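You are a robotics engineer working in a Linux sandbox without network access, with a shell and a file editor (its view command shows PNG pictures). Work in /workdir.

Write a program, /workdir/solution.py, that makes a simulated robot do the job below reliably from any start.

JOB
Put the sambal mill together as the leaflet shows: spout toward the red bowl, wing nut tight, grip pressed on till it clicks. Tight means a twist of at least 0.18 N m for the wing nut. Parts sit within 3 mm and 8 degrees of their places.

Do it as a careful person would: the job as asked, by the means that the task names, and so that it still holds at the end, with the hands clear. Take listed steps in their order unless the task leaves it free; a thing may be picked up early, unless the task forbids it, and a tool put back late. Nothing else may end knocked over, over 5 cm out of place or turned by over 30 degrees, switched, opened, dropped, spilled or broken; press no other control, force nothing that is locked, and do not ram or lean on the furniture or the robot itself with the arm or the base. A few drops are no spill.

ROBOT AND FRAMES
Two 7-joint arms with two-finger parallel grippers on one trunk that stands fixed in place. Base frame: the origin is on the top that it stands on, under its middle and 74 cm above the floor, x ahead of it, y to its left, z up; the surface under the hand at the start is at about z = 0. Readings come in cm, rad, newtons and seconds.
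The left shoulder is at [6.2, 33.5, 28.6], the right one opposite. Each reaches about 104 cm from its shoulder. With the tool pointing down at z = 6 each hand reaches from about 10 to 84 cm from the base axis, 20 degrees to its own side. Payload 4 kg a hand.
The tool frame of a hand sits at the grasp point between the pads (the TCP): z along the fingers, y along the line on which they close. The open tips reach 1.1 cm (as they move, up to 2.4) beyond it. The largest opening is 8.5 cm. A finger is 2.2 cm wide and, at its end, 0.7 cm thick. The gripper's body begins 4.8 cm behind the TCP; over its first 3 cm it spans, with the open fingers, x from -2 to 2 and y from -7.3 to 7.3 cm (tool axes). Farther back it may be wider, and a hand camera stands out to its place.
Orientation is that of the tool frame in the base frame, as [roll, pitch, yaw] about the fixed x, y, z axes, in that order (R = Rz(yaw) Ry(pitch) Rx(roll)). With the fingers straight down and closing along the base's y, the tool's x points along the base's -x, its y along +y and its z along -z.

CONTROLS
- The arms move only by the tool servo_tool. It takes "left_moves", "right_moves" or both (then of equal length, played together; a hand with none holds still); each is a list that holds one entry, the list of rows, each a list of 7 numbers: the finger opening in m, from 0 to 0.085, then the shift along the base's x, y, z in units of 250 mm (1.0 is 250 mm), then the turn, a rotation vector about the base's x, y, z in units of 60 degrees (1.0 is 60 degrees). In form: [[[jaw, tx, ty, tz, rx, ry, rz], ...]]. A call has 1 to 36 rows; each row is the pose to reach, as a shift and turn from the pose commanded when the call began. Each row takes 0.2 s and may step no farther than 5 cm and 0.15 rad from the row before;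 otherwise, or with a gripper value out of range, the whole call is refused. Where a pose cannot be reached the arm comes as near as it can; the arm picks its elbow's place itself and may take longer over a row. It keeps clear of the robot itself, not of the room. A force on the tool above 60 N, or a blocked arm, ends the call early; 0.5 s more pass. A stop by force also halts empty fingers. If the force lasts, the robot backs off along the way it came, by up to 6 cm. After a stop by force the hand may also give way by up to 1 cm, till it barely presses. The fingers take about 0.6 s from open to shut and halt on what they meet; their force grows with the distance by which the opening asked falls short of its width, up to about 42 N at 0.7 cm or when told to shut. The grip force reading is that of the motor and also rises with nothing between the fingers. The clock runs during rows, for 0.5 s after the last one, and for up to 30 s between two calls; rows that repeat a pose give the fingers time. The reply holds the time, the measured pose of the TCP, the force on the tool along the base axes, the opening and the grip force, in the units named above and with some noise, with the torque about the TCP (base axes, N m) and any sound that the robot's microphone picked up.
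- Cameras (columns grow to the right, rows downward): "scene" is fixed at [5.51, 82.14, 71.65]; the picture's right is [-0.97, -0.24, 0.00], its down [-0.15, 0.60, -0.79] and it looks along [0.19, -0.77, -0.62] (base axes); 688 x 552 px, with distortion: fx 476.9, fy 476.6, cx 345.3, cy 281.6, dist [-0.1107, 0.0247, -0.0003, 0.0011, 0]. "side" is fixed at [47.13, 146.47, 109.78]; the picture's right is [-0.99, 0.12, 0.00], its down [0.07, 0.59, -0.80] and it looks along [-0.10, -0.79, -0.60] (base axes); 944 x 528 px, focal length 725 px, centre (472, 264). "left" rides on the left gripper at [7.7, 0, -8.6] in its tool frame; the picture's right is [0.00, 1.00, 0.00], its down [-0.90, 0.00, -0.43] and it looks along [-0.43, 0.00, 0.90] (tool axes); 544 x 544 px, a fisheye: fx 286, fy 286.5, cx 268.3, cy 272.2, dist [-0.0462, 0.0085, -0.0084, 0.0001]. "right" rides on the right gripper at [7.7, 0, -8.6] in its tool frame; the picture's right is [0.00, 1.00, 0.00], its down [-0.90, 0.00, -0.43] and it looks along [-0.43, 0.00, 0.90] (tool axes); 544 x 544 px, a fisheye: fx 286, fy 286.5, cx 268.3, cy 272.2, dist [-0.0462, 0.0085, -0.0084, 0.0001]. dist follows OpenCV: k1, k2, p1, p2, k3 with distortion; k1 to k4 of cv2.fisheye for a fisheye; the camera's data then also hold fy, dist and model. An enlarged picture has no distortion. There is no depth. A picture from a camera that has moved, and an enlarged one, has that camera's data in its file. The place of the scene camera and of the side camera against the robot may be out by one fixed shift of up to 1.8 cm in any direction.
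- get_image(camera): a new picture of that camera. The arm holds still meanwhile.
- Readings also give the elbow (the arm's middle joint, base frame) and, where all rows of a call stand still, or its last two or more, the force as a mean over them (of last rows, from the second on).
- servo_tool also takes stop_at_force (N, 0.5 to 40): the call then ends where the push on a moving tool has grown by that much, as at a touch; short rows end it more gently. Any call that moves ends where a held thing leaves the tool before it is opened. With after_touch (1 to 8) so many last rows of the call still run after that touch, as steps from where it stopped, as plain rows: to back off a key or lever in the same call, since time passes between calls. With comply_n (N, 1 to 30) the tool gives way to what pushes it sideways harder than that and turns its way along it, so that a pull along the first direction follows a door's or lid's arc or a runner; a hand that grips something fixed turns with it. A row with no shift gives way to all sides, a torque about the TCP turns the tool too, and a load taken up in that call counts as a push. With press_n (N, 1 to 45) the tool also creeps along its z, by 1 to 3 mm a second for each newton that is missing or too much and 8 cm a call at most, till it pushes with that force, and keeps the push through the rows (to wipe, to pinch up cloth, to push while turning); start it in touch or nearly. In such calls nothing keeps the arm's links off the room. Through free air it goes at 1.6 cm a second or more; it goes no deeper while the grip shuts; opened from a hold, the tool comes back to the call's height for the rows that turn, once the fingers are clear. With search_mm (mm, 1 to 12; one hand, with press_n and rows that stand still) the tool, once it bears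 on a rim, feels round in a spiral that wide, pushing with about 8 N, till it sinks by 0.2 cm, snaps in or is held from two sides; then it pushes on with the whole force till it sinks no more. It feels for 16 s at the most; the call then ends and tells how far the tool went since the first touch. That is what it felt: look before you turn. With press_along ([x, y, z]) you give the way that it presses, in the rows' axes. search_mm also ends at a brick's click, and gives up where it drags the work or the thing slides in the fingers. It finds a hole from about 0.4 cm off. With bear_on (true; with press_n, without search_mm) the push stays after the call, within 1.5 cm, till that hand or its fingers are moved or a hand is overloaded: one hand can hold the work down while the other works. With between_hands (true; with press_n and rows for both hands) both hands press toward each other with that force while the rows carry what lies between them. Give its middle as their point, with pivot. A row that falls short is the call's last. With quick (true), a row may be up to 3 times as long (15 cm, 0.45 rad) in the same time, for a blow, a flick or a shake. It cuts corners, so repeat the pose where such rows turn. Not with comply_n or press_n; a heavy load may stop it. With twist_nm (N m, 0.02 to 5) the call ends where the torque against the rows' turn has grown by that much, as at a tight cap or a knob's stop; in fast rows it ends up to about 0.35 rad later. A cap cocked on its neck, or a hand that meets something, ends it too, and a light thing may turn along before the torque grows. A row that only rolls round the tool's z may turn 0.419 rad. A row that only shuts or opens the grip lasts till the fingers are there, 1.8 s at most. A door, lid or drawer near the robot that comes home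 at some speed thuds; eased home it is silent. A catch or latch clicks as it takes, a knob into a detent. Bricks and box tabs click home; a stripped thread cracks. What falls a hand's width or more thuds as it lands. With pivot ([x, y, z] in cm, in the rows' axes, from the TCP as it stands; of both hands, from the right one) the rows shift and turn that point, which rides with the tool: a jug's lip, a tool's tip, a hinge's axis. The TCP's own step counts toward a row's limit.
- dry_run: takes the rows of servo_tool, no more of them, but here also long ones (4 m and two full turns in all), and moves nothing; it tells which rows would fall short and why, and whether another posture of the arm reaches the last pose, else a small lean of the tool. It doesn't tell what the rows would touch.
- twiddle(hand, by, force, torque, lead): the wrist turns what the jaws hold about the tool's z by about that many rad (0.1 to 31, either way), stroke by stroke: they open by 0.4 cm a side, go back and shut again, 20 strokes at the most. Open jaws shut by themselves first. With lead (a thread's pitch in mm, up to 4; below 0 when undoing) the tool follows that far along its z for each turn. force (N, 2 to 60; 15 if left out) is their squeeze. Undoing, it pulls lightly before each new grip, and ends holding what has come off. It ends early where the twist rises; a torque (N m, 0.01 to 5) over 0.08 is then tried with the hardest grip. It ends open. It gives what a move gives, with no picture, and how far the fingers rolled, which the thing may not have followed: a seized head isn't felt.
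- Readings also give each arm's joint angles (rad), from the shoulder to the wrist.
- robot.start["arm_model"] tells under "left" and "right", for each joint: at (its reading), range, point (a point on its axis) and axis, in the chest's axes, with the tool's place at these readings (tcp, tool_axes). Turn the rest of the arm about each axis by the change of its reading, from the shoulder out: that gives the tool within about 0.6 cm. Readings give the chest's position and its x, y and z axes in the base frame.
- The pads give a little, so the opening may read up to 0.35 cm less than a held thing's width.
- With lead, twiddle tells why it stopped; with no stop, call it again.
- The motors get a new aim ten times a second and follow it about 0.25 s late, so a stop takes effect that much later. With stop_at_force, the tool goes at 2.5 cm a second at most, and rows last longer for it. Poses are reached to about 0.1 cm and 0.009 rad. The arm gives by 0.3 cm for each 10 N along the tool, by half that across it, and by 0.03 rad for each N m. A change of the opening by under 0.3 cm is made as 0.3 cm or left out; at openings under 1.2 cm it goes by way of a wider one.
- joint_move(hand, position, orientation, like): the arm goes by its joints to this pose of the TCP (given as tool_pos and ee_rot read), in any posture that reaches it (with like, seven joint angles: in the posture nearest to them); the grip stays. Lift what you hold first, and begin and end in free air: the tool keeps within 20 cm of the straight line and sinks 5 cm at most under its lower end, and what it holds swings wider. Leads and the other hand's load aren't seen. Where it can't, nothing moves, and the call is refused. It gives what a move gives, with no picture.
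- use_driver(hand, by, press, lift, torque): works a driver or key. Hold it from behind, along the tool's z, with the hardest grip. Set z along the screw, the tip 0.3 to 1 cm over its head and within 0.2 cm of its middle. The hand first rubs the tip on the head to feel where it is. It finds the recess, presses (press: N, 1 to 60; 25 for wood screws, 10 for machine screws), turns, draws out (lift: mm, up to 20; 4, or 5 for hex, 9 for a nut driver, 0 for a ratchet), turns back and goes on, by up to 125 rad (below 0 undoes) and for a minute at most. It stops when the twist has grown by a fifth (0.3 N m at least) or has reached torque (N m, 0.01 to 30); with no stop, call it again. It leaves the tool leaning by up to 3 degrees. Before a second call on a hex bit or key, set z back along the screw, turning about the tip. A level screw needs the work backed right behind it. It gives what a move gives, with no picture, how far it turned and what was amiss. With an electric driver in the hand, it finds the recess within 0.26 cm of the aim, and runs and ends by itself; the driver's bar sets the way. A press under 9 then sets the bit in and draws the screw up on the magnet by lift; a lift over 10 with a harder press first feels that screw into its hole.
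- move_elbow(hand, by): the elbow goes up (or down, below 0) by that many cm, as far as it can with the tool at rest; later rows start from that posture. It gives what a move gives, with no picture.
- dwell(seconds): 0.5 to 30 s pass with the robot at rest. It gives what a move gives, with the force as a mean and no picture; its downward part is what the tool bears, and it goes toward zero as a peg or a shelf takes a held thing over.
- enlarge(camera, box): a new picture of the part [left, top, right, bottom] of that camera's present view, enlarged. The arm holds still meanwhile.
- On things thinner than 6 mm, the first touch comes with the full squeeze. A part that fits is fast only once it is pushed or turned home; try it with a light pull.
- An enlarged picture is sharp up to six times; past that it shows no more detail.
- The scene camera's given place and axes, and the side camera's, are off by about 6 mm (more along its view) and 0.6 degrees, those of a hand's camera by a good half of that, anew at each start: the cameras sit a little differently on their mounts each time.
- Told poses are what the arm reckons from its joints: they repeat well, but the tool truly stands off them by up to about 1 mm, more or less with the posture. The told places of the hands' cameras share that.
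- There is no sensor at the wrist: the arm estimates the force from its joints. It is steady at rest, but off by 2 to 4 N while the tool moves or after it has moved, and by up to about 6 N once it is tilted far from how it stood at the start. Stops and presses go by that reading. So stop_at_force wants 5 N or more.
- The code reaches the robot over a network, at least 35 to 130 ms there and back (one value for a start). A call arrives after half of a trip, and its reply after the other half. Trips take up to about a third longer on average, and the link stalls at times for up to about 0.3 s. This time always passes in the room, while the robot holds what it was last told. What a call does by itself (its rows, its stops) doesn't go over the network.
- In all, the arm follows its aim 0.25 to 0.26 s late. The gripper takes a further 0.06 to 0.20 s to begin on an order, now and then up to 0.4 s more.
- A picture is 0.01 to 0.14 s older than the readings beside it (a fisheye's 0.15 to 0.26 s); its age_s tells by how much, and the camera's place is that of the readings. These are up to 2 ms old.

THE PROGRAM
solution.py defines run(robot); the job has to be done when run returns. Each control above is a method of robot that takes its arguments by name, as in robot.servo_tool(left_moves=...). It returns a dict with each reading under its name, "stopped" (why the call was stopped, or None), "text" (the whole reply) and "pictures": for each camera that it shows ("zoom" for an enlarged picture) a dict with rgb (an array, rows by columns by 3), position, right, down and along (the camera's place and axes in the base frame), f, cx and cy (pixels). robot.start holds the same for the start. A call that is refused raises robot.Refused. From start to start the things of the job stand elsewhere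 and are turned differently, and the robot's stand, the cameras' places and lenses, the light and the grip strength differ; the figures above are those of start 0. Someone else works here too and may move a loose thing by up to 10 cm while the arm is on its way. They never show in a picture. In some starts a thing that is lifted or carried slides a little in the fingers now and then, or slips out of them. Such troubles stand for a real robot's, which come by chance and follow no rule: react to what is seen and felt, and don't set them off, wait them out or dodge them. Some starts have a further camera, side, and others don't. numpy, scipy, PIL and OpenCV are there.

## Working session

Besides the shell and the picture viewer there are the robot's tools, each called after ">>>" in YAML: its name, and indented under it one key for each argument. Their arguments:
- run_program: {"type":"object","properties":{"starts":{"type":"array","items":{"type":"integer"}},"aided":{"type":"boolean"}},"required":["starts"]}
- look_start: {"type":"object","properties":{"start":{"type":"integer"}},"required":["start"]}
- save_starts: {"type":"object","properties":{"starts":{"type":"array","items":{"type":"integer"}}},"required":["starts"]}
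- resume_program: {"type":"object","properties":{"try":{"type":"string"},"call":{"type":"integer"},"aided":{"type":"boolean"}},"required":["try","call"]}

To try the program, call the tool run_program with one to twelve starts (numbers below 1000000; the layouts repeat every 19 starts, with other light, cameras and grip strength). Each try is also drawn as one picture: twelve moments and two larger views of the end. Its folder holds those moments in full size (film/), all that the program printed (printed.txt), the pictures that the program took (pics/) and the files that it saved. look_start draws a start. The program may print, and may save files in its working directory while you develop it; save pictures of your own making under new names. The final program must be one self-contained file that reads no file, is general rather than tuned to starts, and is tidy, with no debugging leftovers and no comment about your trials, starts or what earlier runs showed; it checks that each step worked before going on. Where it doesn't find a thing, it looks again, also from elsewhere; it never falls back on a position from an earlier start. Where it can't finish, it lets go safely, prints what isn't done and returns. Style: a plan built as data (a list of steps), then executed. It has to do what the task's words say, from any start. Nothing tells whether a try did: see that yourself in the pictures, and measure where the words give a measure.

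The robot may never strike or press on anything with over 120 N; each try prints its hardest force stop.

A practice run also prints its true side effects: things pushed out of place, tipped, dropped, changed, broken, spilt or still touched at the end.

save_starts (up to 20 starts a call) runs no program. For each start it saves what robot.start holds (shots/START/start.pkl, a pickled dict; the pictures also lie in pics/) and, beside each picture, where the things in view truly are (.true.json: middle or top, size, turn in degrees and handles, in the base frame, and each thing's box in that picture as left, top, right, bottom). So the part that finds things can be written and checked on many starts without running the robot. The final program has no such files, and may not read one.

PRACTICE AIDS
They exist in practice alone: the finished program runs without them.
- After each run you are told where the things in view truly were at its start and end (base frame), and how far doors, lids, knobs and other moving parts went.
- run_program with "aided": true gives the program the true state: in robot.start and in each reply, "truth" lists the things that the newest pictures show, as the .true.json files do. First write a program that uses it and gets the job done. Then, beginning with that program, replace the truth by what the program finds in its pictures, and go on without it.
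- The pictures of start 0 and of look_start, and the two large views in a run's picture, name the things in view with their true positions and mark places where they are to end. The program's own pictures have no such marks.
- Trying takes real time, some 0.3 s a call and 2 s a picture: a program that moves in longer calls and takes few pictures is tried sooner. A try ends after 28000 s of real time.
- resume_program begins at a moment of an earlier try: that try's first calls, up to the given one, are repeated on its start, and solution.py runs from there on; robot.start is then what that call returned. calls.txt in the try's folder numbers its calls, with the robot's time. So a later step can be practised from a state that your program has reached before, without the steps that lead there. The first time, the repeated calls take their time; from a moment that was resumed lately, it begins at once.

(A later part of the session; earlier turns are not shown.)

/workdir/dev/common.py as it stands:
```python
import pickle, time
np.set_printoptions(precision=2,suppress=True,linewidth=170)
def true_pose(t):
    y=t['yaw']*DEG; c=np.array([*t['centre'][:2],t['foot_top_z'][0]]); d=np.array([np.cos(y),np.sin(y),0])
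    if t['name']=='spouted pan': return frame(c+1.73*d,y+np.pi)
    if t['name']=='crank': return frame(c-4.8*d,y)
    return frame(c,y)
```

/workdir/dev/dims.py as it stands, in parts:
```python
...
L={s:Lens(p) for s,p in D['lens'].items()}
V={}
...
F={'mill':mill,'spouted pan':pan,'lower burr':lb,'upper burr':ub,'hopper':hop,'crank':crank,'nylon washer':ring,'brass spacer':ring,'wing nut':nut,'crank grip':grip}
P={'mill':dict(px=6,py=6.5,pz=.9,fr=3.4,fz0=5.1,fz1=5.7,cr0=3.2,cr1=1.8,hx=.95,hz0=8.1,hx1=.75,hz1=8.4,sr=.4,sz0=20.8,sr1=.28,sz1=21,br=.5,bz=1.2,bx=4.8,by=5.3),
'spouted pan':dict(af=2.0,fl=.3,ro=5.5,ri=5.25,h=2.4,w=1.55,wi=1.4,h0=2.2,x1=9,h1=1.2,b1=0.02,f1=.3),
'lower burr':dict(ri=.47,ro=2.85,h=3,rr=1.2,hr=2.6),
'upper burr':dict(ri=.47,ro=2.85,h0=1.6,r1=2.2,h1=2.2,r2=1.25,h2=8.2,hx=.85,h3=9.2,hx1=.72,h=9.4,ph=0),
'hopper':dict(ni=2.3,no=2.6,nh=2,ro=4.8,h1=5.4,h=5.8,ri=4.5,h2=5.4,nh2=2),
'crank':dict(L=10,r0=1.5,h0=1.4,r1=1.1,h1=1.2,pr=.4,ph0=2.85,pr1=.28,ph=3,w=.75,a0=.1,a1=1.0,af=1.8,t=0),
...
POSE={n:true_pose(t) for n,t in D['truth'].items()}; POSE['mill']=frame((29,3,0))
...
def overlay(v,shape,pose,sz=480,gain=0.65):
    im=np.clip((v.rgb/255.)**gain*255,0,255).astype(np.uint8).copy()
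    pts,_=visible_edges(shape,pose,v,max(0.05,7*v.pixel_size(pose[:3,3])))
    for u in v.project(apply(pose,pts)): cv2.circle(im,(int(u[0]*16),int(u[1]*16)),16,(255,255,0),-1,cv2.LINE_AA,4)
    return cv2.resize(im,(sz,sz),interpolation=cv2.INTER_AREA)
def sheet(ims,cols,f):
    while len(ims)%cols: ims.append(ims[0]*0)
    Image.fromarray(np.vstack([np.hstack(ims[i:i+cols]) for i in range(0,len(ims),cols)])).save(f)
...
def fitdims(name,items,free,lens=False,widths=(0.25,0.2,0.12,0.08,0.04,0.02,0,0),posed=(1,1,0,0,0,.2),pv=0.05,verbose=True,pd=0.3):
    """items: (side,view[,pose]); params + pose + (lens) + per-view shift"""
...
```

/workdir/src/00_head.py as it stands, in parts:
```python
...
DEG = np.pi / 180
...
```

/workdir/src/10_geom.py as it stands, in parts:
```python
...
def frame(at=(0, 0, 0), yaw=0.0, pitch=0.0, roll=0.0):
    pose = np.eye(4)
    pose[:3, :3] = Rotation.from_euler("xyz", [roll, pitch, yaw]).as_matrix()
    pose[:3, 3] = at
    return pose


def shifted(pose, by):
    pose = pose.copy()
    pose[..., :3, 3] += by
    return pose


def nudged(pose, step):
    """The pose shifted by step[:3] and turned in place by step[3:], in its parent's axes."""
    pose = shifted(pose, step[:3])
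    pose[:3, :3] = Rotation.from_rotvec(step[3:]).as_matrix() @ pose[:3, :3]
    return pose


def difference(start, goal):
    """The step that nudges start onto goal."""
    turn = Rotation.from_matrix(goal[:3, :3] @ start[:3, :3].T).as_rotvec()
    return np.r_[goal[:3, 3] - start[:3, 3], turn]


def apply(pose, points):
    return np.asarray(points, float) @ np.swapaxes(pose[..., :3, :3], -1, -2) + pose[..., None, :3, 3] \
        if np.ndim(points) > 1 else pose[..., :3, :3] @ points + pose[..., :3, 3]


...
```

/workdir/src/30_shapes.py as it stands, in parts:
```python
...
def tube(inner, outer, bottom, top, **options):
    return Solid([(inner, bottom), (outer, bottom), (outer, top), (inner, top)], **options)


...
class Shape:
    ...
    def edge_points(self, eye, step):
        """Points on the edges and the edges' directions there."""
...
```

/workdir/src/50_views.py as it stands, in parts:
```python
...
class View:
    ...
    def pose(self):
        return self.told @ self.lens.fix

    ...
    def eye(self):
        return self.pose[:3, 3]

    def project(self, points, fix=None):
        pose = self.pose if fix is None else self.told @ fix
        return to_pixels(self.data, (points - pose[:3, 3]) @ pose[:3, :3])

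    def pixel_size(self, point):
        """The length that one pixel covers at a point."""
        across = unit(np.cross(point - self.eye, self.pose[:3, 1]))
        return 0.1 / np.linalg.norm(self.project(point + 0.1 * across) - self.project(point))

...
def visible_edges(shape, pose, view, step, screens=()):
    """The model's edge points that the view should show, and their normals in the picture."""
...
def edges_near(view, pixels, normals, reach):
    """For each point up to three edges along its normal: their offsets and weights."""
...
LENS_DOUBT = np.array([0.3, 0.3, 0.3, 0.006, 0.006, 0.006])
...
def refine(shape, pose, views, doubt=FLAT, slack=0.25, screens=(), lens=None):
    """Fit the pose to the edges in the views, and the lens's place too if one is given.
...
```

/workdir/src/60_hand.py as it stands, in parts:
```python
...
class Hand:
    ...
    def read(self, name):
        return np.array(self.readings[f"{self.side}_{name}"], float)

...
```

```bash
cd /workdir; cat dev/dims.py dev/mont.py; ls shots/0 shots/0/pics start0 start0/pics; cat shots/0/pics/000_scene.true.json | head -c 3000
```

```text
import sys,json,os
for f in ('00_head','10_geom','20_arm','30_shapes','50_views'): exec(open(f'/workdir/src/{f}.py').read())
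exec(open('/workdir/dev/common.py').read())
from PIL import Image
D=pickle.load(open('/workdir/runs/006_start0/set.pkl','rb'))
L={s:Lens(p) for s,p in D['lens'].items()}
V={}
for d in D['data']: V.setdefault(d['name'],[]).append((d['side'],View(d['pic'],L[d['side']],d['width'])))
def mill(p):
    g=lambda k:p[k]
    s=[block((-g('px'),-g('py'),0),(g('px'),g('py'),g('pz'))),
       tube(0,g('fr'),g('fz0'),g('fz1')), Solid([(0,g('pz')),(g('cr0'),g('pz')),(g('cr1'),g('fz0')),(0,g('fz0'))]),
       Solid([(0,g('fz1')),(g('hx'),g('fz1')),(g('hx'),g('hz0')),(g('hx1'),g('hz1')),(0,g('hz1'))],6,frame(yaw=np.pi/2)),
       Solid([(0,g('hz1')),(g('sr'),g('hz1')),(g('sr'),g('sz0')),(g('sr1'),g('sz1')),(0,g('sz1'))],soft=(2,))]
    s+=[tube(0,g('br'),g('pz'),g('bz'),sides=6,at=frame((x*g('bx'),y*g('by'),0),np.pi/2)) for x in(-1,1) for y in(-1,1)]
    return Shape(s)
def pan(p):
    g=lambda k:p[k]
    ls=[hexagon(g('af'),g('fl')),hexagon(g('af'),0)]
    x0=np.sqrt(g('ro')**2-g('w')**2)
    for y in(-1,1):
        ls.append([(x0,y*g('w'),g('h0')),(g('x1'),y*g('w'),g('h1')),(g('x1'),y*g('w'),g('b1')),(x0,y*g('w'),0)])
        ls.append([(x0,y*g('wi'),g('h0')),(g('x1'),y*g('wi'),g('h1'))])
    ls.append([(g('x1'),-g('w'),g('f1')),(g('x1'),g('w'),g('f1'))])
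    return Shape([Solid([(1.2,0),(g('ro'),0),(g('ro'),g('h')),(g('ri'),g('h')),(g('ri'),g('fl')),(1.2,g('fl'))],soft=(0,5)),],ls,lambda q:(q[:,0]>3)&(np.abs(q[:,1])<1.6))
def lb(p):
    g=lambda k:p[k]
    return Shape([Solid([(g('ri'),0),(g('ro'),0),(g('ro'),g('h')),(g('rr'),g('h')),(g('rr'),g('hr')),(g('ri'),g('hr'))])])
def ub(p):
    g=lambda k:p[k]
    return Shape([Solid([(g('ri'),0),(g('ro'),0),(g('ro'),g('h0')),(g('r1'),g('h0')),(g('r1'),g('h1')),(g('r2'),g('h1')),(g('r2'),g('h2')),(g('ri'),g('h2'))],soft=(7,)),
                  Solid([(0,g('h2')),(g('hx'),g('h2')),(g('hx'),g('h3')),(g('hx1'),g('h')),(0,g('h'))],6,frame(yaw=g('ph')))],[loop(g('ri'),g('h'),0,1)[0]])
def hop(p):
    g=lambda k:p[k]
    return Shape([Solid([(g('ni'),0),(g('no'),0),(g('no'),g('nh')),(g('ro'),g('h1')),(g('ro'),g('h')),(g('ri'),g('h')),(g('ri'),g('h2')),(g('ni'),g('nh2'))])])
def crank(p):
    g=lambda k:p[k]; e=frame((g('L'),0,0))
    return Shape([Solid([(1.0,0),(g('r0'),0),(g('r0'),g('h0')),(1.0,g('h0'))],soft=(0,3)),tube(0,g('r1'),0,g('h1'),at=e),Solid([(0,g('h1')),(g('pr'),g('h1')),(g('pr'),g('ph0')),(g('pr1'),g('ph')),(0,g('ph'))],at=e,soft=(2,)),
       block((1.0,-g('w'),g('a0')),(g('L')-0.5,g('w'),g('a1')))],[hexagon(g('af'),g('h0'),g('t'))])
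def ring(p): return Shape([tube(p['ri'],p['ro'],0,p['h'])])
def nut(p):
    g=lambda k:p[k]
    ls=[[(x*a,y*g('w'),b) for a,b in ((g('r'),g('z0')),(g('x1'),g('z1')),(g('x2'),g('z2')),(g('x3'),g('z3')),(g('x4'),g('h')))] for x in(-1,1) for y in(-1,1)]
    return Shape([tube(g('ri'),g('r'),0,g('h'))],ls)
def grip(p):
    g=lambda k:p[k]
    return Shape([Solid([(0,0),(g('r0'),0),(g('r1'),g('z1')),(g('r2'),g('z2')),(g('r3'),g('z3')),(g('r4'),g('h')),(0,g('h'))],soft=(2,3,4,5))])
F={'mill':mill,'spouted pan':pan,'lower burr':lb,'upper burr':ub,'hopper':hop,'crank':crank,'nylon washer':ring,'brass spacer':ring,'wing nut':nut,'crank grip':grip}
P={'mill':dict(px=6,py=6.5,pz=.9,fr=3.4,fz0=5.1,fz1=5.7,cr0=3.2,cr1=1.8,hx=.95,hz0=8.1,hx1=.75,hz1=8.4,sr=.4,sz0=20.8,sr1=.28,sz1=21,br=.5,bz=1.2,bx=4.8,by=5.3),
'spouted pan':dict(af=2.0,fl=.3,ro=5.5,ri=5.25,h=2.4,w=1.55,wi=1.4,h0=2.2,x1=9,h1=1.2,b1=0.02,f1=.3),
'lower burr':dict(ri=.47,ro=2.85,h=3,rr=1.2,hr=2.6),
'upper burr':dict(ri=.47,ro=2.85,h0=1.6,r1=2.2,h1=2.2,r2=1.25,h2=8.2,hx=.85,h3=9.2,hx1=.72,h=9.4,ph=0),
'hopper':dict(ni=2.3,no=2.6,nh=2,ro=4.8,h1=5.4,h=5.8,ri=4.5,h2=5.4,nh2=2),
'crank':dict(L=10,r0=1.5,h0=1.4,r1=1.1,h1=1.2,pr=.4,ph0=2.85,pr1=.28,ph=3,w=.75,a0=.1,a1=1.0,af=1.8,t=0),
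'nylon washer':dict(ri=.47,ro=1.5,h=.9),'brass spacer':dict(ri=.47,ro=1.14,h=.6),
'wing nut':dict(ri=.43,r=.92,h=1.5,w=.18,z0=.3,x1=2,z1=1.1,x2=2,z2=2.0,x3=1.4,z3=2.05,x4=.8),
'crank grip':dict(r0=1.1,r1=1.12,z1=1.6,r2=1.5,z2=4.3,r3=1.3,z3=5.5,r4=.9,h=5.8)}
POSE={n:true_pose(t) for n,t in D['truth'].items()}; POSE['mill']=frame((29,3,0))
if os.path.exists('/workdir/dev/dims.pkl'):
    S=pickle.load(open('/workdir/dev/dims.pkl','rb')); P.update(S['P']); POSE.update(S['POSE'])
    for s in L: L[s].fix=S['fix'][s]
def save(): pickle.dump(dict(P=P,POSE=POSE,fix={s:L[s].fix for s in L}),open('/workdir/dev/dims.pkl','wb'))
def overlay(v,shape,pose,sz=480,gain=0.65):
    im=np.clip((v.rgb/255.)**gain*255,0,255).astype(np.uint8).copy()
    pts,_=visible_edges(shape,pose,v,max(0.05,7*v.pixel_size(pose[:3,3])))
    for u in v.project(apply(pose,pts)): cv2.circle(im,(int(u[0]*16),int(u[1]*16)),16,(255,255,0),-1,cv2.LINE_AA,4)
    return cv2.resize(im,(sz,sz),interpolation=cv2.INTER_AREA)
def sheet(ims,cols,f):
    while len(ims)%cols: ims.append(ims[0]*0)
    Image.fromarray(np.vstack([np.hstack(ims[i:i+cols]) for i in range(0,len(ims),cols)])).save(f)
from scipy.spatial import cKDTree
def fitdims(name,items,free,lens=False,widths=(0.25,0.2,0.12,0.08,0.04,0.02,0,0),posed=(1,1,0,0,0,.2),pv=0.05,verbose=True,pd=0.3):
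    """items: (side,view[,pose]); params + pose + (lens) + per-view shift"""
    p=P[name]; nv=len(items); sh=np.zeros((nv,3)); K=len(free); n=K+6+12+3*nv
    for w in widths:
        A=[];O=[];W=[];S=[]; shape=F[name](p); pert=[F[name]({**p,k:p[k]+0.002}) for k in free]
        for i,it in enumerate(items):
            s,v=it[:2]; pose=shifted(it[2] if len(it)>2 else POSE[name],sh[i]); size=v.pixel_size(pose[:3,3]+(0,0,1)); step=max(0.05,5*size)
            pts,nr=visible_edges(shape,pose,v,step)
            if len(pts)<5: continue
            px=v.project(apply(pose,pts)); sp=max(w/size/2,1.0); o,we=edges_near(v,px,nr,int(2*sp)+2)
            J=np.zeros((len(pts),n)); eye=apply(np.linalg.inv(pose),v.eye)
            for k,ps in enumerate(pert):
                q,dq=ps.edge_points(eye,step); j=cKDTree(q).query(pts)[1]; d=q[j]-pts; d-=dq[j]*np.sum(d*dq[j],1,keepdims=True)
                d[np.linalg.norm(d,axis=1)>0.006]=0
                J[:,k]=np.sum((v.project(apply(pose,pts+d))-px)*nr,1)/0.002
            for k in range(6):
                e=1e-4*np.eye(6)[k]; g=np.sum((v.project(apply(nudged(pose,e),pts))-px)*nr,1)/1e-4
                J[:,K+k]=g
                if k<3: J[:,K+18+3*i+k]=g
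                if lens: J[:,K+6+6*(s=='right')+k]=np.sum((v.project(apply(pose,pts),nudged(v.lens.fix,e))-px)*nr,1)/1e-4
            A.append(J);O.append(o);W.append(we);S.append(np.full((len(pts),1),sp))
        A,O,W,S=map(np.vstack,(A,O,W,S))
        dbt=np.r_[[pd]*K,np.maximum(posed,1e-7),np.tile(LENS_DOUBT*(1 if lens else 1e-6),2),[pv]*(3*nv)]
        x0=np.zeros(n); x0[K+18:]=sh.ravel(); x=np.zeros(n)
        for it in range(8):
            m=O-(A@x)[:,None]; b=W*np.exp(-.5*(m/S)**2); b=b/(b.sum(1,keepdims=True)+.15)/S**2*0.2
            N=A.T@(A*b.sum(1,keepdims=True))+np.diag(dbt**-2); x=np.linalg.solve(N,A.T@(b*O).sum(1)-x0/dbt**2)
        for k,kk in enumerate(free): p[kk]+=x[k]
        POSE[name]=nudged(POSE[name],x[K:K+6]); sh+=x[K+18:].reshape(-1,3)
        if lens:
            for j,s in enumerate(('left','right')): L[s].fix=nudged(L[s].fix,x[K+6+6*j:K+12+6*j])
    sd=np.sqrt(np.diag(np.linalg.inv(N)))
    if verbose:
        print(name,'support',np.mean(np.any((np.abs(m)<1.8)&(W>.15),1)).round(2),POSE[name][:3,3],round(yaw_of(POSE[name])/DEG,1),'shift rms',sh.std().round(3))
        print('  ',', '.join(f'{k}={p[k]:.3f}'+(f'(±{sd[i]:.2f})' if sd[i]>.02 else '') for i,k in enumerate(free)))
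    return sh
import sys
from PIL import Image, ImageDraw
out=sys.argv[1]; cols=int(sys.argv[2]); sz=int(sys.argv[3]); fs=sys.argv[4:]
rows=(len(fs)+cols-1)//cols
W=Image.new('RGB',(cols*sz,rows*sz))
for n,f in enumerate(fs):
    im=Image.open(f).convert('RGB'); s=sz/max(im.size); im=im.resize((int(im.size[0]*s),int(im.size[1]*s)),Image.LANCZOS)
    ImageDraw.Draw(im).text((3,3),'/'.join(f.split('/')[-3:]).replace('/pics','').replace('.png','')[-30:],fill=(255,255,0))
    W.paste(im,((n%cols)*sz,(n//cols)*sz))
W.save(out)
shots/0:
pics
start.pkl

shots/0/pics:
000_left.json
000_left.png
000_left.true.json
000_right.json
000_right.png
000_right.true.json
000_scene.json
000_scene.png
000_scene.true.json
000_side.json
000_side.png
000_side.true.json

start0:
pics

start0/pics:
000_left.json
000_left.png
000_right.json
000_right.png
000_scene.json
000_scene.png
000_side.json
000_side.png
{"time_s": 0.0, "things": [{"name": "spouted pan", "centre": [28.0, 28.4, 1.2], "size": [14.5, 10.6, 2.4], "yaw": -167.0, "tilt": 0, "foot_top_z": [0.0, 2.4], "box": [254, 363, 332, 416]}, {"name": "lower burr", "centre": [42.3, 17.4, 1.5], "size": [5.7, 5.7, 3.0], "yaw": 106.0, "tilt": 0, "foot_top_z": [0.0, 3.0], "box": [231, 322, 260, 351]}, {"name": "brass spacer", "centre": [18.4, -2.9, 1.9], "size": [2.3, 2.3, 0.6], "yaw": -57.0, "tilt": 0, "foot_top_z": [1.6, 2.2], "box": [368, 289, 377, 296]}, {"name": "upper burr", "centre": [34.2, -18.8, 4.7], "size": [5.7, 5.7, 9.4], "yaw": 162.0, "tilt": 0, "foot_top_z": [0.0, 9.4], "box": [314, 222, 335, 259]}, {"name": "hopper", "centre": [21.0, -29.3, 2.9], "size": [9.6, 9.6, 5.8], "yaw": -156.0, "tilt": 0, "foot_top_z": [0.0, 5.8], "box": [363, 212, 380, 244]}, {"name": "crank", "centre": [41.8, -24.9, 1.5], "size": [12.4, 2.9, 3.0], "yaw": 89.0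, "tilt": 0, "foot_top_z": [0.0, 3.0], "box": [295, 222, 315, 250]}, {"name": "nylon washer", "centre": [21.5, -7.6, 2.1], "size": [3.0, 3.0, 0.9], "yaw": -57.0, "tilt": 0, "foot_top_z": [1.6, 2.5], "box": [358, 273, 370, 283]}, {"name": "wing nut", "centre": [17.8, 45.2, 1.0], "size": [4.0, 1.9, 2.1], "yaw": -128.0, "tilt": 0, "foot_top_z": [0.0, 2.1], "box": [312, 470, 332, 488]}, {"name": "crank grip", "centre": [16.9, 13.8, 2.9], "size": [3.0, 3.0, 5.8], "yaw": 19.0, "tilt": 0, "foot_top_z": [0.0, 5.8], "box": [358, 325, 373, 353]}, {"name": "sambal bowl", "centre": [29.0, 14.5, 2.1], "size": [9.2, 9.0, 4.1], "yaw": 180.0, "tilt": 0, "foot_top_z": [0.0, 4.1], "box": [286, 314, 330, 350]}, {"name": "leaflet", "centre": [59.7, 3.7, 13.3], "size": [42.0, 19.3, 26.5], "yaw": -97.0, "tilt": 0, "foot_top_z": [0.0, 26.5], "box": [88, 153, 275, 362]}]}
```

View /workdir/start0/pics/000_scene.png

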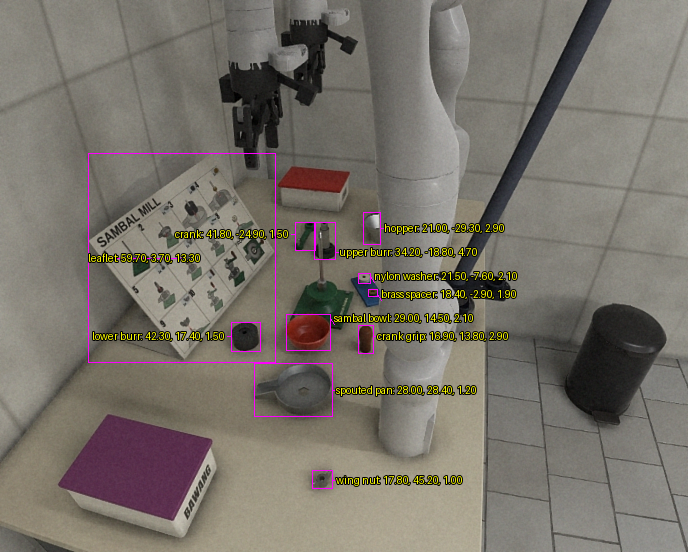

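```bash
cd /workdir; python - <<'E'
exec(open('dev/dims.py').read())
ims=[]
for n in ['mill','spouted pan','lower burr','upper burr','hopper','crank','nylon washer','brass spacer','wing nut','crank grip']:
    vs=V[n]
    for k in (0,-1):
        v=vs[k][1]
        im=np.clip((v.rgb/255.)**0.7*255,0,255).astype(np.uint8)
        ims.append(cv2.resize(im,(300,300),interpolation=cv2.INTER_AREA))
sheet(ims,5,'pics/s.png')
print({n:len(v) for n,v in V.items()})
E
```

```text
{'mill': 18, 'spouted pan': 4, 'lower burr': 4, 'wing nut': 4, 'crank grip': 4, 'upper burr': 4, 'hopper': 3, 'crank': 4, 'nylon washer': 4, 'brass spacer': 4}
```

View /workdir/pics/s.png

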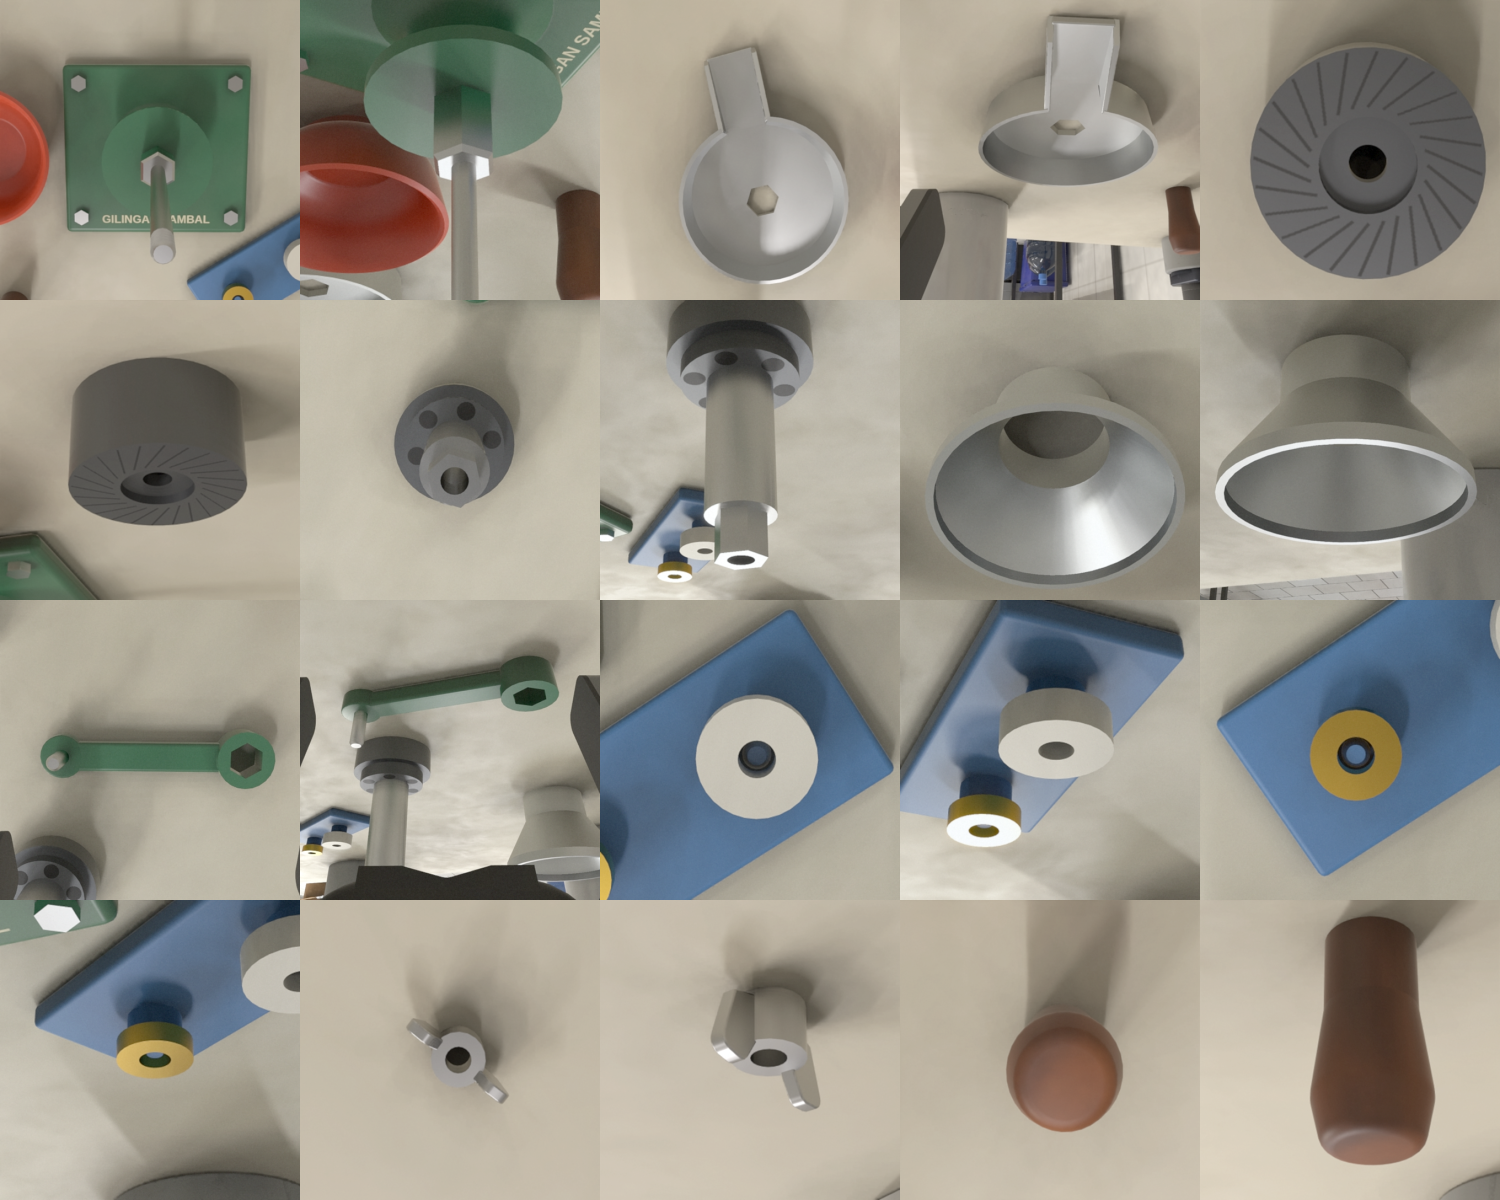

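```bash
cd /workdir; cat > dev/d5.py <<'E'
exec(open('/workdir/dev/dims.py').read())
for n in P: print(n,{k:round(float(v),2) for k,v in P[n].items()})
for n in ['mill','lower burr','crank grip','spouted pan','wing nut','upper burr','hopper','crank','nylon washer','brass spacer']:
    sh=F[n](P[n]); vs=[v for s,v in V[n]]
    out=[]
    for dz in (-0.5,-0.25,0,0.25,0.5):
        f=refine(sh,shifted(POSE[n],(0,0,dz)),vs,doubt=(1,1,1,0,0,.2),slack=0.25)
        out.append(f'{f.pose[2,3]:.2f}/{f.support:.2f}')
    print(n,V[n][0][0],POSE[n][:3,3],out)
E
time python dev/d5.py
```

```text
mill {'px': 5.94, 'py': 6.41, 'pz': 0.81, 'fr': 3.42, 'fz0': 4.78, 'fz1': 5.39, 'cr0': 3.42, 'cr1': 0.9, 'hx': 0.96, 'hz0': 7.8, 'hx1': 0.83, 'hz1': 8.01, 'sr': 0.4, 'sz0': 20.54, 'sr1': 0.24, 'sz1': 20.82, 'br': 0.48, 'bz': 1.27, 'bx': 4.73, 'by': 5.36}
spouted pan {'af': 2.04, 'fl': 0.01, 'ro': 5.6, 'ri': 5.34, 'h': 2.05, 'w': 1.63, 'wi': 1.35, 'h0': 1.95, 'x1': 9.34, 'h1': 0.66, 'b1': -0.45, 'f1': -0.0}
lower burr {'ri': 0.46, 'ro': 2.81, 'h': 3.01, 'rr': 1.18, 'hr': 2.71}
upper burr {'ri': 0.46, 'ro': 2.81, 'h0': 1.6, 'r1': 2.26, 'h1': 2.39, 'r2': 1.26, 'h2': 8.24, 'hx': 0.81, 'h3': 9.4, 'hx1': 0.81, 'h': 9.4, 'ph': -0.02}
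hopper {'ni': 2.36, 'no': 2.72, 'nh': 1.99, 'ro': 4.84, 'h1': 5.79, 'h': 5.79, 'ri': 4.53, 'h2': 5.3, 'nh2': 2.11}
crank {'L': 10.1, 'r0': 1.55, 'h0': 1.6, 'r1': 1.18, 'h1': 0.98, 'pr': 0.4, 'ph0': 2.83, 'pr1': 0.29, 'ph': 3.02, 'w': 0.74, 'a0': 0.08, 'a1': 0.99, 'af': 1.69, 't': -0.0}
nylon washer {'ri': 0.45, 'ro': 1.46, 'h': 0.9}
brass spacer {'ri': 0.45, 'ro': 1.11, 'h': 0.6}
wing nut {'ri': 0.43, 'r': 0.9, 'h': 1.39, 'w': 0.17, 'z0': 0.18, 'x1': 1.78, 'z1': 0.95, 'x2': 2.09, 'z2': 1.97, 'x3': 1.23, 'z3': 2.1, 'x4': 0.78}
crank grip {'r0': 1.19, 'r1': 1.2, 'z1': 2.04, 'r2': 1.5, 'z2': 4.5, 'r3': 1.24, 'z3': 5.61, 'r4': 0.96, 'h': 5.86}
mill left [28.93  2.95  0.  ] ['0.03/0.70', '0.04/0.69', '0.04/0.69', '0.04/0.69', '0.04/0.69']
lower burr left [42.25 17.3  -0.  ] ['-0.18/0.52', '-0.18/0.52', '-0.18/0.52', '-0.18/0.52', '-0.17/0.52']
crank grip left [16.93 13.73 -0.  ] ['-0.22/0.74', '-0.22/0.74', '-0.22/0.74', '-0.22/0.74', '-0.22/0.74']
spouted pan left [26.06 27.87  0.  ] ['-0.13/0.42', '0.12/0.61', '0.12/0.61', '0.12/0.61', '0.12/0.61']
wing nut left [17.87 45.22 -0.  ] ['-0.35/0.32', '-0.35/0.32', '-0.27/0.33', '0.19/0.22', '0.21/0.21']
upper burr right [ 34.21 -18.82  -0.  ] ['-0.14/0.59', '-0.14/0.59', '-0.14/0.59', '-0.14/0.59', '0.63/0.27']
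hopper right [ 20.97 -29.36  -0.  ] ['-0.50/0.31', '-0.12/0.76', '-0.12/0.76', '0.02/0.44', '0.36/0.26']
crank right [ 41.65 -29.95  -0.  ] ['-0.28/0.51', '-0.14/0.56', '-0.14/0.56', '-0.08/0.53', '0.16/0.38']
nylon washer right [21.4  -7.62  1.6 ] ['1.51/0.64', '1.51/0.64', '1.51/0.64', '1.51/0.64', '2.12/0.21']
brass spacer right [18.38 -2.92  1.6 ] ['1.45/0.74', '1.45/0.74', '1.45/0.74', '1.45/0.74', '2.04/0.30']
real	0m35.911s
user	0m42.040s
sys	0m1.023s
```

```bash
cd /workdir; cat > dev/joint.py <<'E'
exec(open('/workdir/dev/dims.py').read())
def joint(free,widths,pv=0.05,zfree=0.0,lens=True,VV=None):
    VV=VV or V
    names=list(free); off={}; n=12
    for nm in names: off[nm]=n; n+=len(free[nm])+6+3*len(VV[nm])
    SH={nm:np.zeros((len(VV[nm]),3)) for nm in names}
    for w in widths:
        blocks=[]; dbt=np.zeros(n); dbt[:12]=np.tile(LENS_DOUBT*(1 if lens else 1e-6),2); x0=np.zeros(n)
        for nm in names:
            p=P[nm]; fr=free[nm]; K=len(fr); o0=off[nm]; shape=F[nm](p); pert=[F[nm]({**p,k:p[k]+0.002}) for k in fr]
            dbt[o0:o0+K+6+3*len(VV[nm])]=np.r_[[.3]*K,1,1,max(zfree,1e-7),1e-7,1e-7,.2,[pv]*(3*len(VV[nm]))]
            x0[o0+K+6:o0+K+6+3*len(VV[nm])]=SH[nm].ravel()
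            for i,(s,v) in enumerate(VV[nm]):
                pose=shifted(POSE[nm],SH[nm][i]); size=v.pixel_size(pose[:3,3]+(0,0,1)); step=max(0.05,6*size)
                pts,nr=visible_edges(shape,pose,v,step)
                if len(pts)<5: continue
                px=v.project(apply(pose,pts)); sp=max(w/size/2,1.0); o,we=edges_near(v,px,nr,int(2*sp)+2)
                J=np.zeros((len(pts),K+15)); eye=apply(np.linalg.inv(pose),v.eye)
                for k,ps in enumerate(pert):
                    q,dq=ps.edge_points(eye,step); j=cKDTree(q).query(pts)[1]; d=q[j]-pts; d-=dq[j]*np.sum(d*dq[j],1,keepdims=True)
                    d[np.linalg.norm(d,axis=1)>0.006]=0
                    J[:,k]=np.sum((v.project(apply(pose,pts+d))-px)*nr,1)/0.002
                for k in range(6):
                    e=1e-4*np.eye(6)[k]; g=np.sum((v.project(apply(nudged(pose,e),pts))-px)*nr,1)/1e-4
                    J[:,K+k]=g
                    if k<3: J[:,K+6+k]=g
                    J[:,K+9+k]=np.sum((v.project(apply(pose,pts),nudged(v.lens.fix,e))-px)*nr,1)/1e-4
                idx=np.r_[o0+np.arange(K+6),o0+K+6+3*i+np.arange(3),6*(s=='right')+np.arange(6)]
                blocks.append((nm,idx,J,o,we,sp))
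        x=np.zeros(n)
        for it in range(8):
            N=np.diag(dbt**-2); r=-x0/dbt**2; sup={}
            for nm,idx,J,o,we,sp in blocks:
                m=o-(J@x[idx])[:,None]; b=we*np.exp(-.5*(m/sp)**2); b=b/(b.sum(1,keepdims=True)+.15)/sp**2*0.2
                N[np.ix_(idx,idx)]+=J.T@(J*b.sum(1,keepdims=True)); r[idx]+=J.T@(b*o).sum(1)
                sup.setdefault(nm,[]).extend(np.any((np.abs(m)<1.8)&(we>.15),1))
            x=np.linalg.solve(N,r)
        for j,s in enumerate(('left','right')): L[s].fix=nudged(L[s].fix,x[6*j:6*j+6])
        for nm in names:
            o0=off[nm]; K=len(free[nm])
            for k,kk in enumerate(free[nm]): P[nm][kk]+=x[o0+k]
            POSE[nm]=nudged(POSE[nm],x[o0+K:o0+K+6]); SH[nm]+=x[o0+K+6:o0+K+6+3*len(VV[nm])].reshape(-1,3)
    for s in L: d=difference(np.eye(4),L[s].fix); print(s,d[:3],d[3:]/DEG)
    for nm in names: print(nm,round(np.mean(sup[nm]),2),POSE[nm][:3,3],'sh',SH[nm].std().round(3),{k:round(float(P[nm][k]),2) for k in free[nm]})
    return SH
E
cat > dev/d6.py <<'E'
exec(open('/workdir/dev/joint.py').read())
P['lower burr']['h']=3.0; P['crank grip']['h']=5.8; P['upper burr'].update(h=9.4,h3=9.39,h2=7.8); P['hopper'].update(h=5.8,h1=5.4); P['crank']['ph']=3.0
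free={'lower burr':['ri','ro','rr','hr'],'crank grip':['r0','r1','r2','z2','r3','z3'],'upper burr':['ri','ro','h0','r1','h1','r2','h2','hx'],
'hopper':['ni','no','nh','ro','h1','ri','h2','nh2'],'crank':['L','r0','h0','r1','h1','pr','w','a0','a1','af'],'nylon washer':['ri','ro'],'brass spacer':['ri','ro']}
joint(free,(0.25,0.2,0.12,0.08,0.04,0.02,0,0))
fitdims('mill',V['mill'],['px','py','pz','fr','fz0','fz1','hx','hz0','hz1','sr','sz0','sz1','bz','bx','by'],widths=(0.4,0.3,0.2,0.12,0.08,0.04,0.02,0,0))
free['mill']=['px','py','pz','fr','fz0','fz1','hx','hz0','hz1','sr','sz0','sz1','bz','bx','by']
SH=joint(free,(0.12,0.08,0.04,0.02,0,0))
print(SH['mill'].T)
pickle.dump(dict(P=P,POSE=POSE,fix={s:L[s].fix for s in L}),open('/workdir/dev/dims2.pkl','wb'))
E
time python dev/d6.py
```

```text
left [-0.28  0.06  0.26] [ 0.04 -0.02  0.4 ]
right [-0.09 -0.07 -0.54] [-0.05 -0.05  0.4 ]
lower burr 0.89 [42.2  17.28 -0.  ] sh 0.028 {'ri': 0.45, 'ro': 2.78, 'rr': 1.17, 'hr': 2.7}
crank grip 0.96 [16.82 13.71 -0.  ] sh 0.028 {'r0': 1.18, 'r1': 1.19, 'r2': 1.49, 'z2': 4.54, 'r3': 1.16, 'z3': 5.89}
upper burr 0.86 [ 34.16 -18.81  -0.  ] sh 0.014 {'ri': 0.45, 'ro': 2.8, 'h0': 1.6, 'r1': 2.26, 'h1': 2.4, 'r2': 1.25, 'h2': 7.81, 'hx': 0.81}
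hopper 0.88 [ 20.93 -29.36  -0.  ] sh 0.025 {'ni': 2.35, 'no': 2.71, 'nh': 2.0, 'ro': 4.82, 'h1': 5.81, 'ri': 4.51, 'h2': 5.31, 'nh2': 2.11}
crank 0.75 [ 41.61 -29.91  -0.  ] sh 0.013 {'L': 10.04, 'r0': 1.54, 'h0': 1.6, 'r1': 1.18, 'h1': 0.97, 'pr': 0.4, 'w': 0.7, 'a0': -0.12, 'a1': 1.0, 'af': 1.68}
nylon washer 0.96 [21.35 -7.6   1.6 ] sh 0.016 {'ri': 0.45, 'ro': 1.46}
brass spacer 0.91 [18.33 -2.91  1.6 ] sh 0.009 {'ri': 0.45, 'ro': 1.1}
mill support 0.8 [28.91  2.93  0.  ] -0.2 shift rms 0.06
   px=5.910, py=6.359, pz=0.894, fr=3.398, fz0=4.866, fz1=5.470, hx=0.957, hz0=7.876, hz1=8.084, sr=0.399, sz0=20.602(±0.04), sz1=20.830(±0.02), bz=1.352, bx=4.703, by=5.320
left [-0.37 -0.07  0.12] [-0.17  0.17  0.2 ]
right [-0.09 -0.1  -0.57] [-0.08 -0.05  0.39]
lower burr 0.87 [42.22 17.29 -0.  ] sh 0.03 {'ri': 0.46, 'ro': 2.8, 'rr': 1.18, 'hr': 2.7}
crank grip 0.95 [16.86 13.73 -0.  ] sh 0.033 {'r0': 1.19, 'r1': 1.19, 'r2': 1.5, 'z2': 4.54, 'r3': 1.15, 'z3': 5.93}
upper burr 0.85 [ 34.16 -18.81  -0.  ] sh 0.018 {'ri': 0.45, 'ro': 2.8, 'h0': 1.6, 'r1': 2.26, 'h1': 2.39, 'r2': 1.25, 'h2': 7.81, 'hx': 0.81}
hopper 0.87 [ 20.94 -29.36  -0.  ] sh 0.017 {'ni': 2.35, 'no': 2.71, 'nh': 1.99, 'ro': 4.82, 'h1': 5.8, 'ri': 4.51, 'h2': 5.31, 'nh2': 2.1}
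crank 0.73 [ 41.62 -29.92  -0.  ] sh 0.015 {'L': 10.05, 'r0': 1.54, 'h0': 1.6, 'r1': 1.18, 'h1': 0.96, 'pr': 0.4, 'w': 0.71, 'a0': -0.11, 'a1': 0.99, 'af': 1.69}
nylon washer 0.95 [21.35 -7.6   1.6 ] sh 0.019 {'ri': 0.45, 'ro': 1.46}
brass spacer 0.9 [18.33 -2.91  1.6 ] sh 0.011 {'ri': 0.45, 'ro': 1.1}
mill 0.8 [28.92  2.94  0.  ] sh 0.048 {'px': 5.92, 'py': 6.38, 'pz': 0.9, 'fr': 3.41, 'fz0': 4.87, 'fz1': 5.47, 'hx': 0.96, 'hz0': 7.88, 'hz1': 8.09, 'sr': 0.4, 'sz0': 20.61, 'sz1': 20.84, 'bz': 1.36, 'bx': 4.71, 'by': 5.33}
[[-0.01 -0.01  0.04  0.01 -0.   -0.    0.    0.03  0.01  0.04 -0.01  0.   -0.    0.   -0.   -0.07  0.   -0.02]
 [-0.02 -0.1  -0.   -0.09 -0.   -0.05 -0.06 -0.02 -0.04  0.04  0.02  0.01  0.1  -0.    0.03  0.15 -0.    0.02]
 [ 0.13  0.   -0.02  0.01  0.    0.03 -0.04 -0.03 -0.02  0.15  0.02  0.03 -0.02 -0.02  0.02 -0.07  0.01  0.03]]
real	1m0.182s
user	1m12.543s
sys	0m0.922s
```

```bash
cd /workdir; cp dev/dims2.pkl dev/dims.pkl; cat > dev/d7.py <<'E'
exec(open('/workdir/dev/joint.py').read())
P['spouted pan'].update(af=2.04,fl=.3,ro=5.55,ri=5.3,h=2.3,w=1.6,wi=1.35,h0=2.2,x1=9.1,h1=1.0,b1=-0.1,f1=.2)
fitdims('spouted pan',V['spouted pan'],['af','fl','ro','ri','h','w','wi','h0','x1','h1','b1','f1'],pv=0.03)
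fitdims('wing nut',V['wing nut'],['ri','r','h','w'],pv=0.03)
ims=[overlay(v,F[n](P[n]),POSE[n],500) for n in('spouted pan','wing nut') for s,v in V[n]]
sheet(ims,4,'pics/s.png')
pickle.dump(dict(P=P,POSE=POSE,fix={s:L[s].fix for s in L}),open('/workdir/dev/dims2.pkl','wb'))
E
time python dev/d7.py
```

```text
spouted pan support 0.55 [26.15 27.9   0.  ] 13.3 shift rms 0.046
   af=1.688, fl=0.014, ro=5.424, ri=5.425, h=2.216, w=1.599, wi=1.320, h0=2.319(±0.02), x1=9.223, h1=1.014(±0.02), b1=0.049(±0.03), f1=0.271(±0.02)
wing nut support 0.6 [17.79 45.2  -0.  ] -128.2 shift rms 0.036
   ri=0.428, r=0.900, h=1.391, w=0.169
real	0m5.051s
user	0m6.424s
sys	0m0.382s
```

View /workdir/pics/s.png

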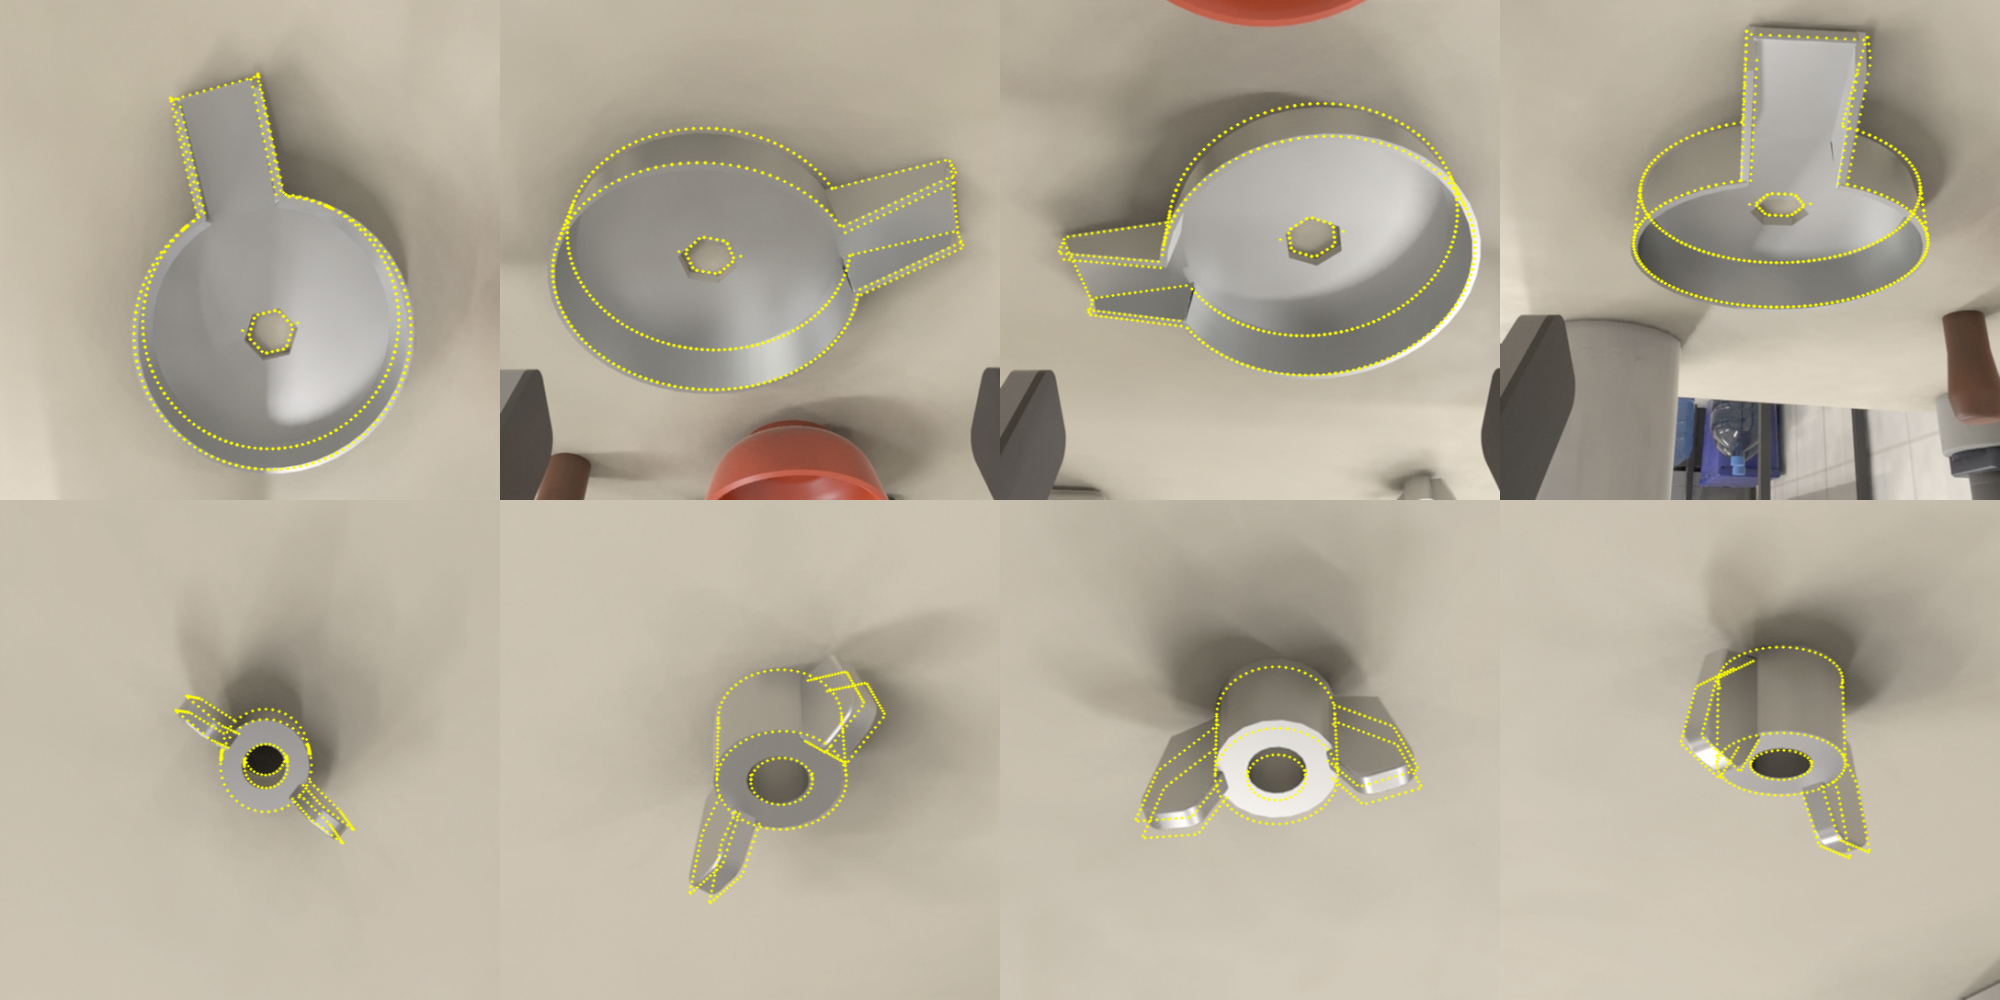

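```bash
cd /workdir; cat > dev/d7.py <<'E'
exec(open('/workdir/dev/joint.py').read())
def nut(p):
    g=lambda k:p[k]
    ls=[[(x*a,y*g('w'),b) for a,b in ((g('r'),g('z0')),(g('x1'),g('z1')),(g('x2'),g('z2')),(g('x5'),g('z5')),(g('x3'),g('z3')),(g('x4'),g('h')))] for x in(-1,1) for y in(-1,1)]
    return Shape([tube(g('ri'),g('r'),0,g('h'))],ls)
F['wing nut']=nut
P['wing nut'].update(z0=.15,x1=1.62,z1=.35,x2=2.0,z2=1.8,x5=1.85,z5=2.08,x3=1.15,z3=2.1,x4=.75,h=1.4)
P['spouted pan'].update(af=2.04,fl=.4,ro=5.55,ri=5.3,h=2.4,w=1.6,wi=1.35,h0=2.35,x1=9.2,h1=1.1,b1=0.0,f1=.28)
POSE['spouted pan']=frame((26.2,27.92,0),193*DEG-np.pi)
s1=fitdims('spouted pan',V['spouted pan'],[],pv=0.04,widths=(0.25,.15,.08,.04,0))
s1=fitdims('spouted pan',V['spouted pan'],['af','fl','ro','ri','h','w','wi','h0','x1','h1','b1','f1'],pv=0.04,widths=(.1,.08,.04,0,0),pd=0.05)
s2=fitdims('wing nut',V['wing nut'],['ri','r','h','w','z0','x1','z1','x2','z2','z3','x3','x4'],pv=0.05,widths=(.15,.1,.08,.04,0,0),pd=0.05)
ims=[overlay(v,F[n](P[n]),shifted(POSE[n],sh[i]),500) for n,sh in(('spouted pan',s1),('wing nut',s2)) for i,(s,v) in enumerate(V[n])]
sheet(ims,4,'pics/s.png'); print(s1,s2)
E
time python dev/d7.py
```

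```text
spouted pan support 0.69 [26.06 27.87 -0.  ] 13.3 shift rms 0.071
   
spouted pan support 0.71 [26.1  27.89 -0.  ] 13.3 shift rms 0.019
   af=2.011, fl=0.340, ro=5.521, ri=5.262, h=2.352, w=1.610, wi=1.328, h0=2.260, x1=9.215, h1=0.986(±0.02), b1=-0.011(±0.03), f1=0.344(±0.02)
wing nut support 0.68 [17.8 45.2 -0. ] -128.2 shift rms 0.04
   ri=0.428, r=0.897, h=1.411, w=0.170, z0=0.173, x1=1.599, z1=0.405, x2=2.025, z2=1.770, z3=2.084, x3=1.181, x4=0.785
[[ 0.01  0.01 -0.01]
 [-0.    0.01 -0.  ]
 [ 0.02 -0.04  0.02]
 [-0.03  0.02 -0.03]] [[-0.01  0.04 -0.01]
 [-0.05  0.03 -0.01]
 [ 0.05 -0.07 -0.09]
 [ 0.01 -0.01 -0.04]]
real	0m4.352s
user	0m5.853s
sys	0m0.283s
```

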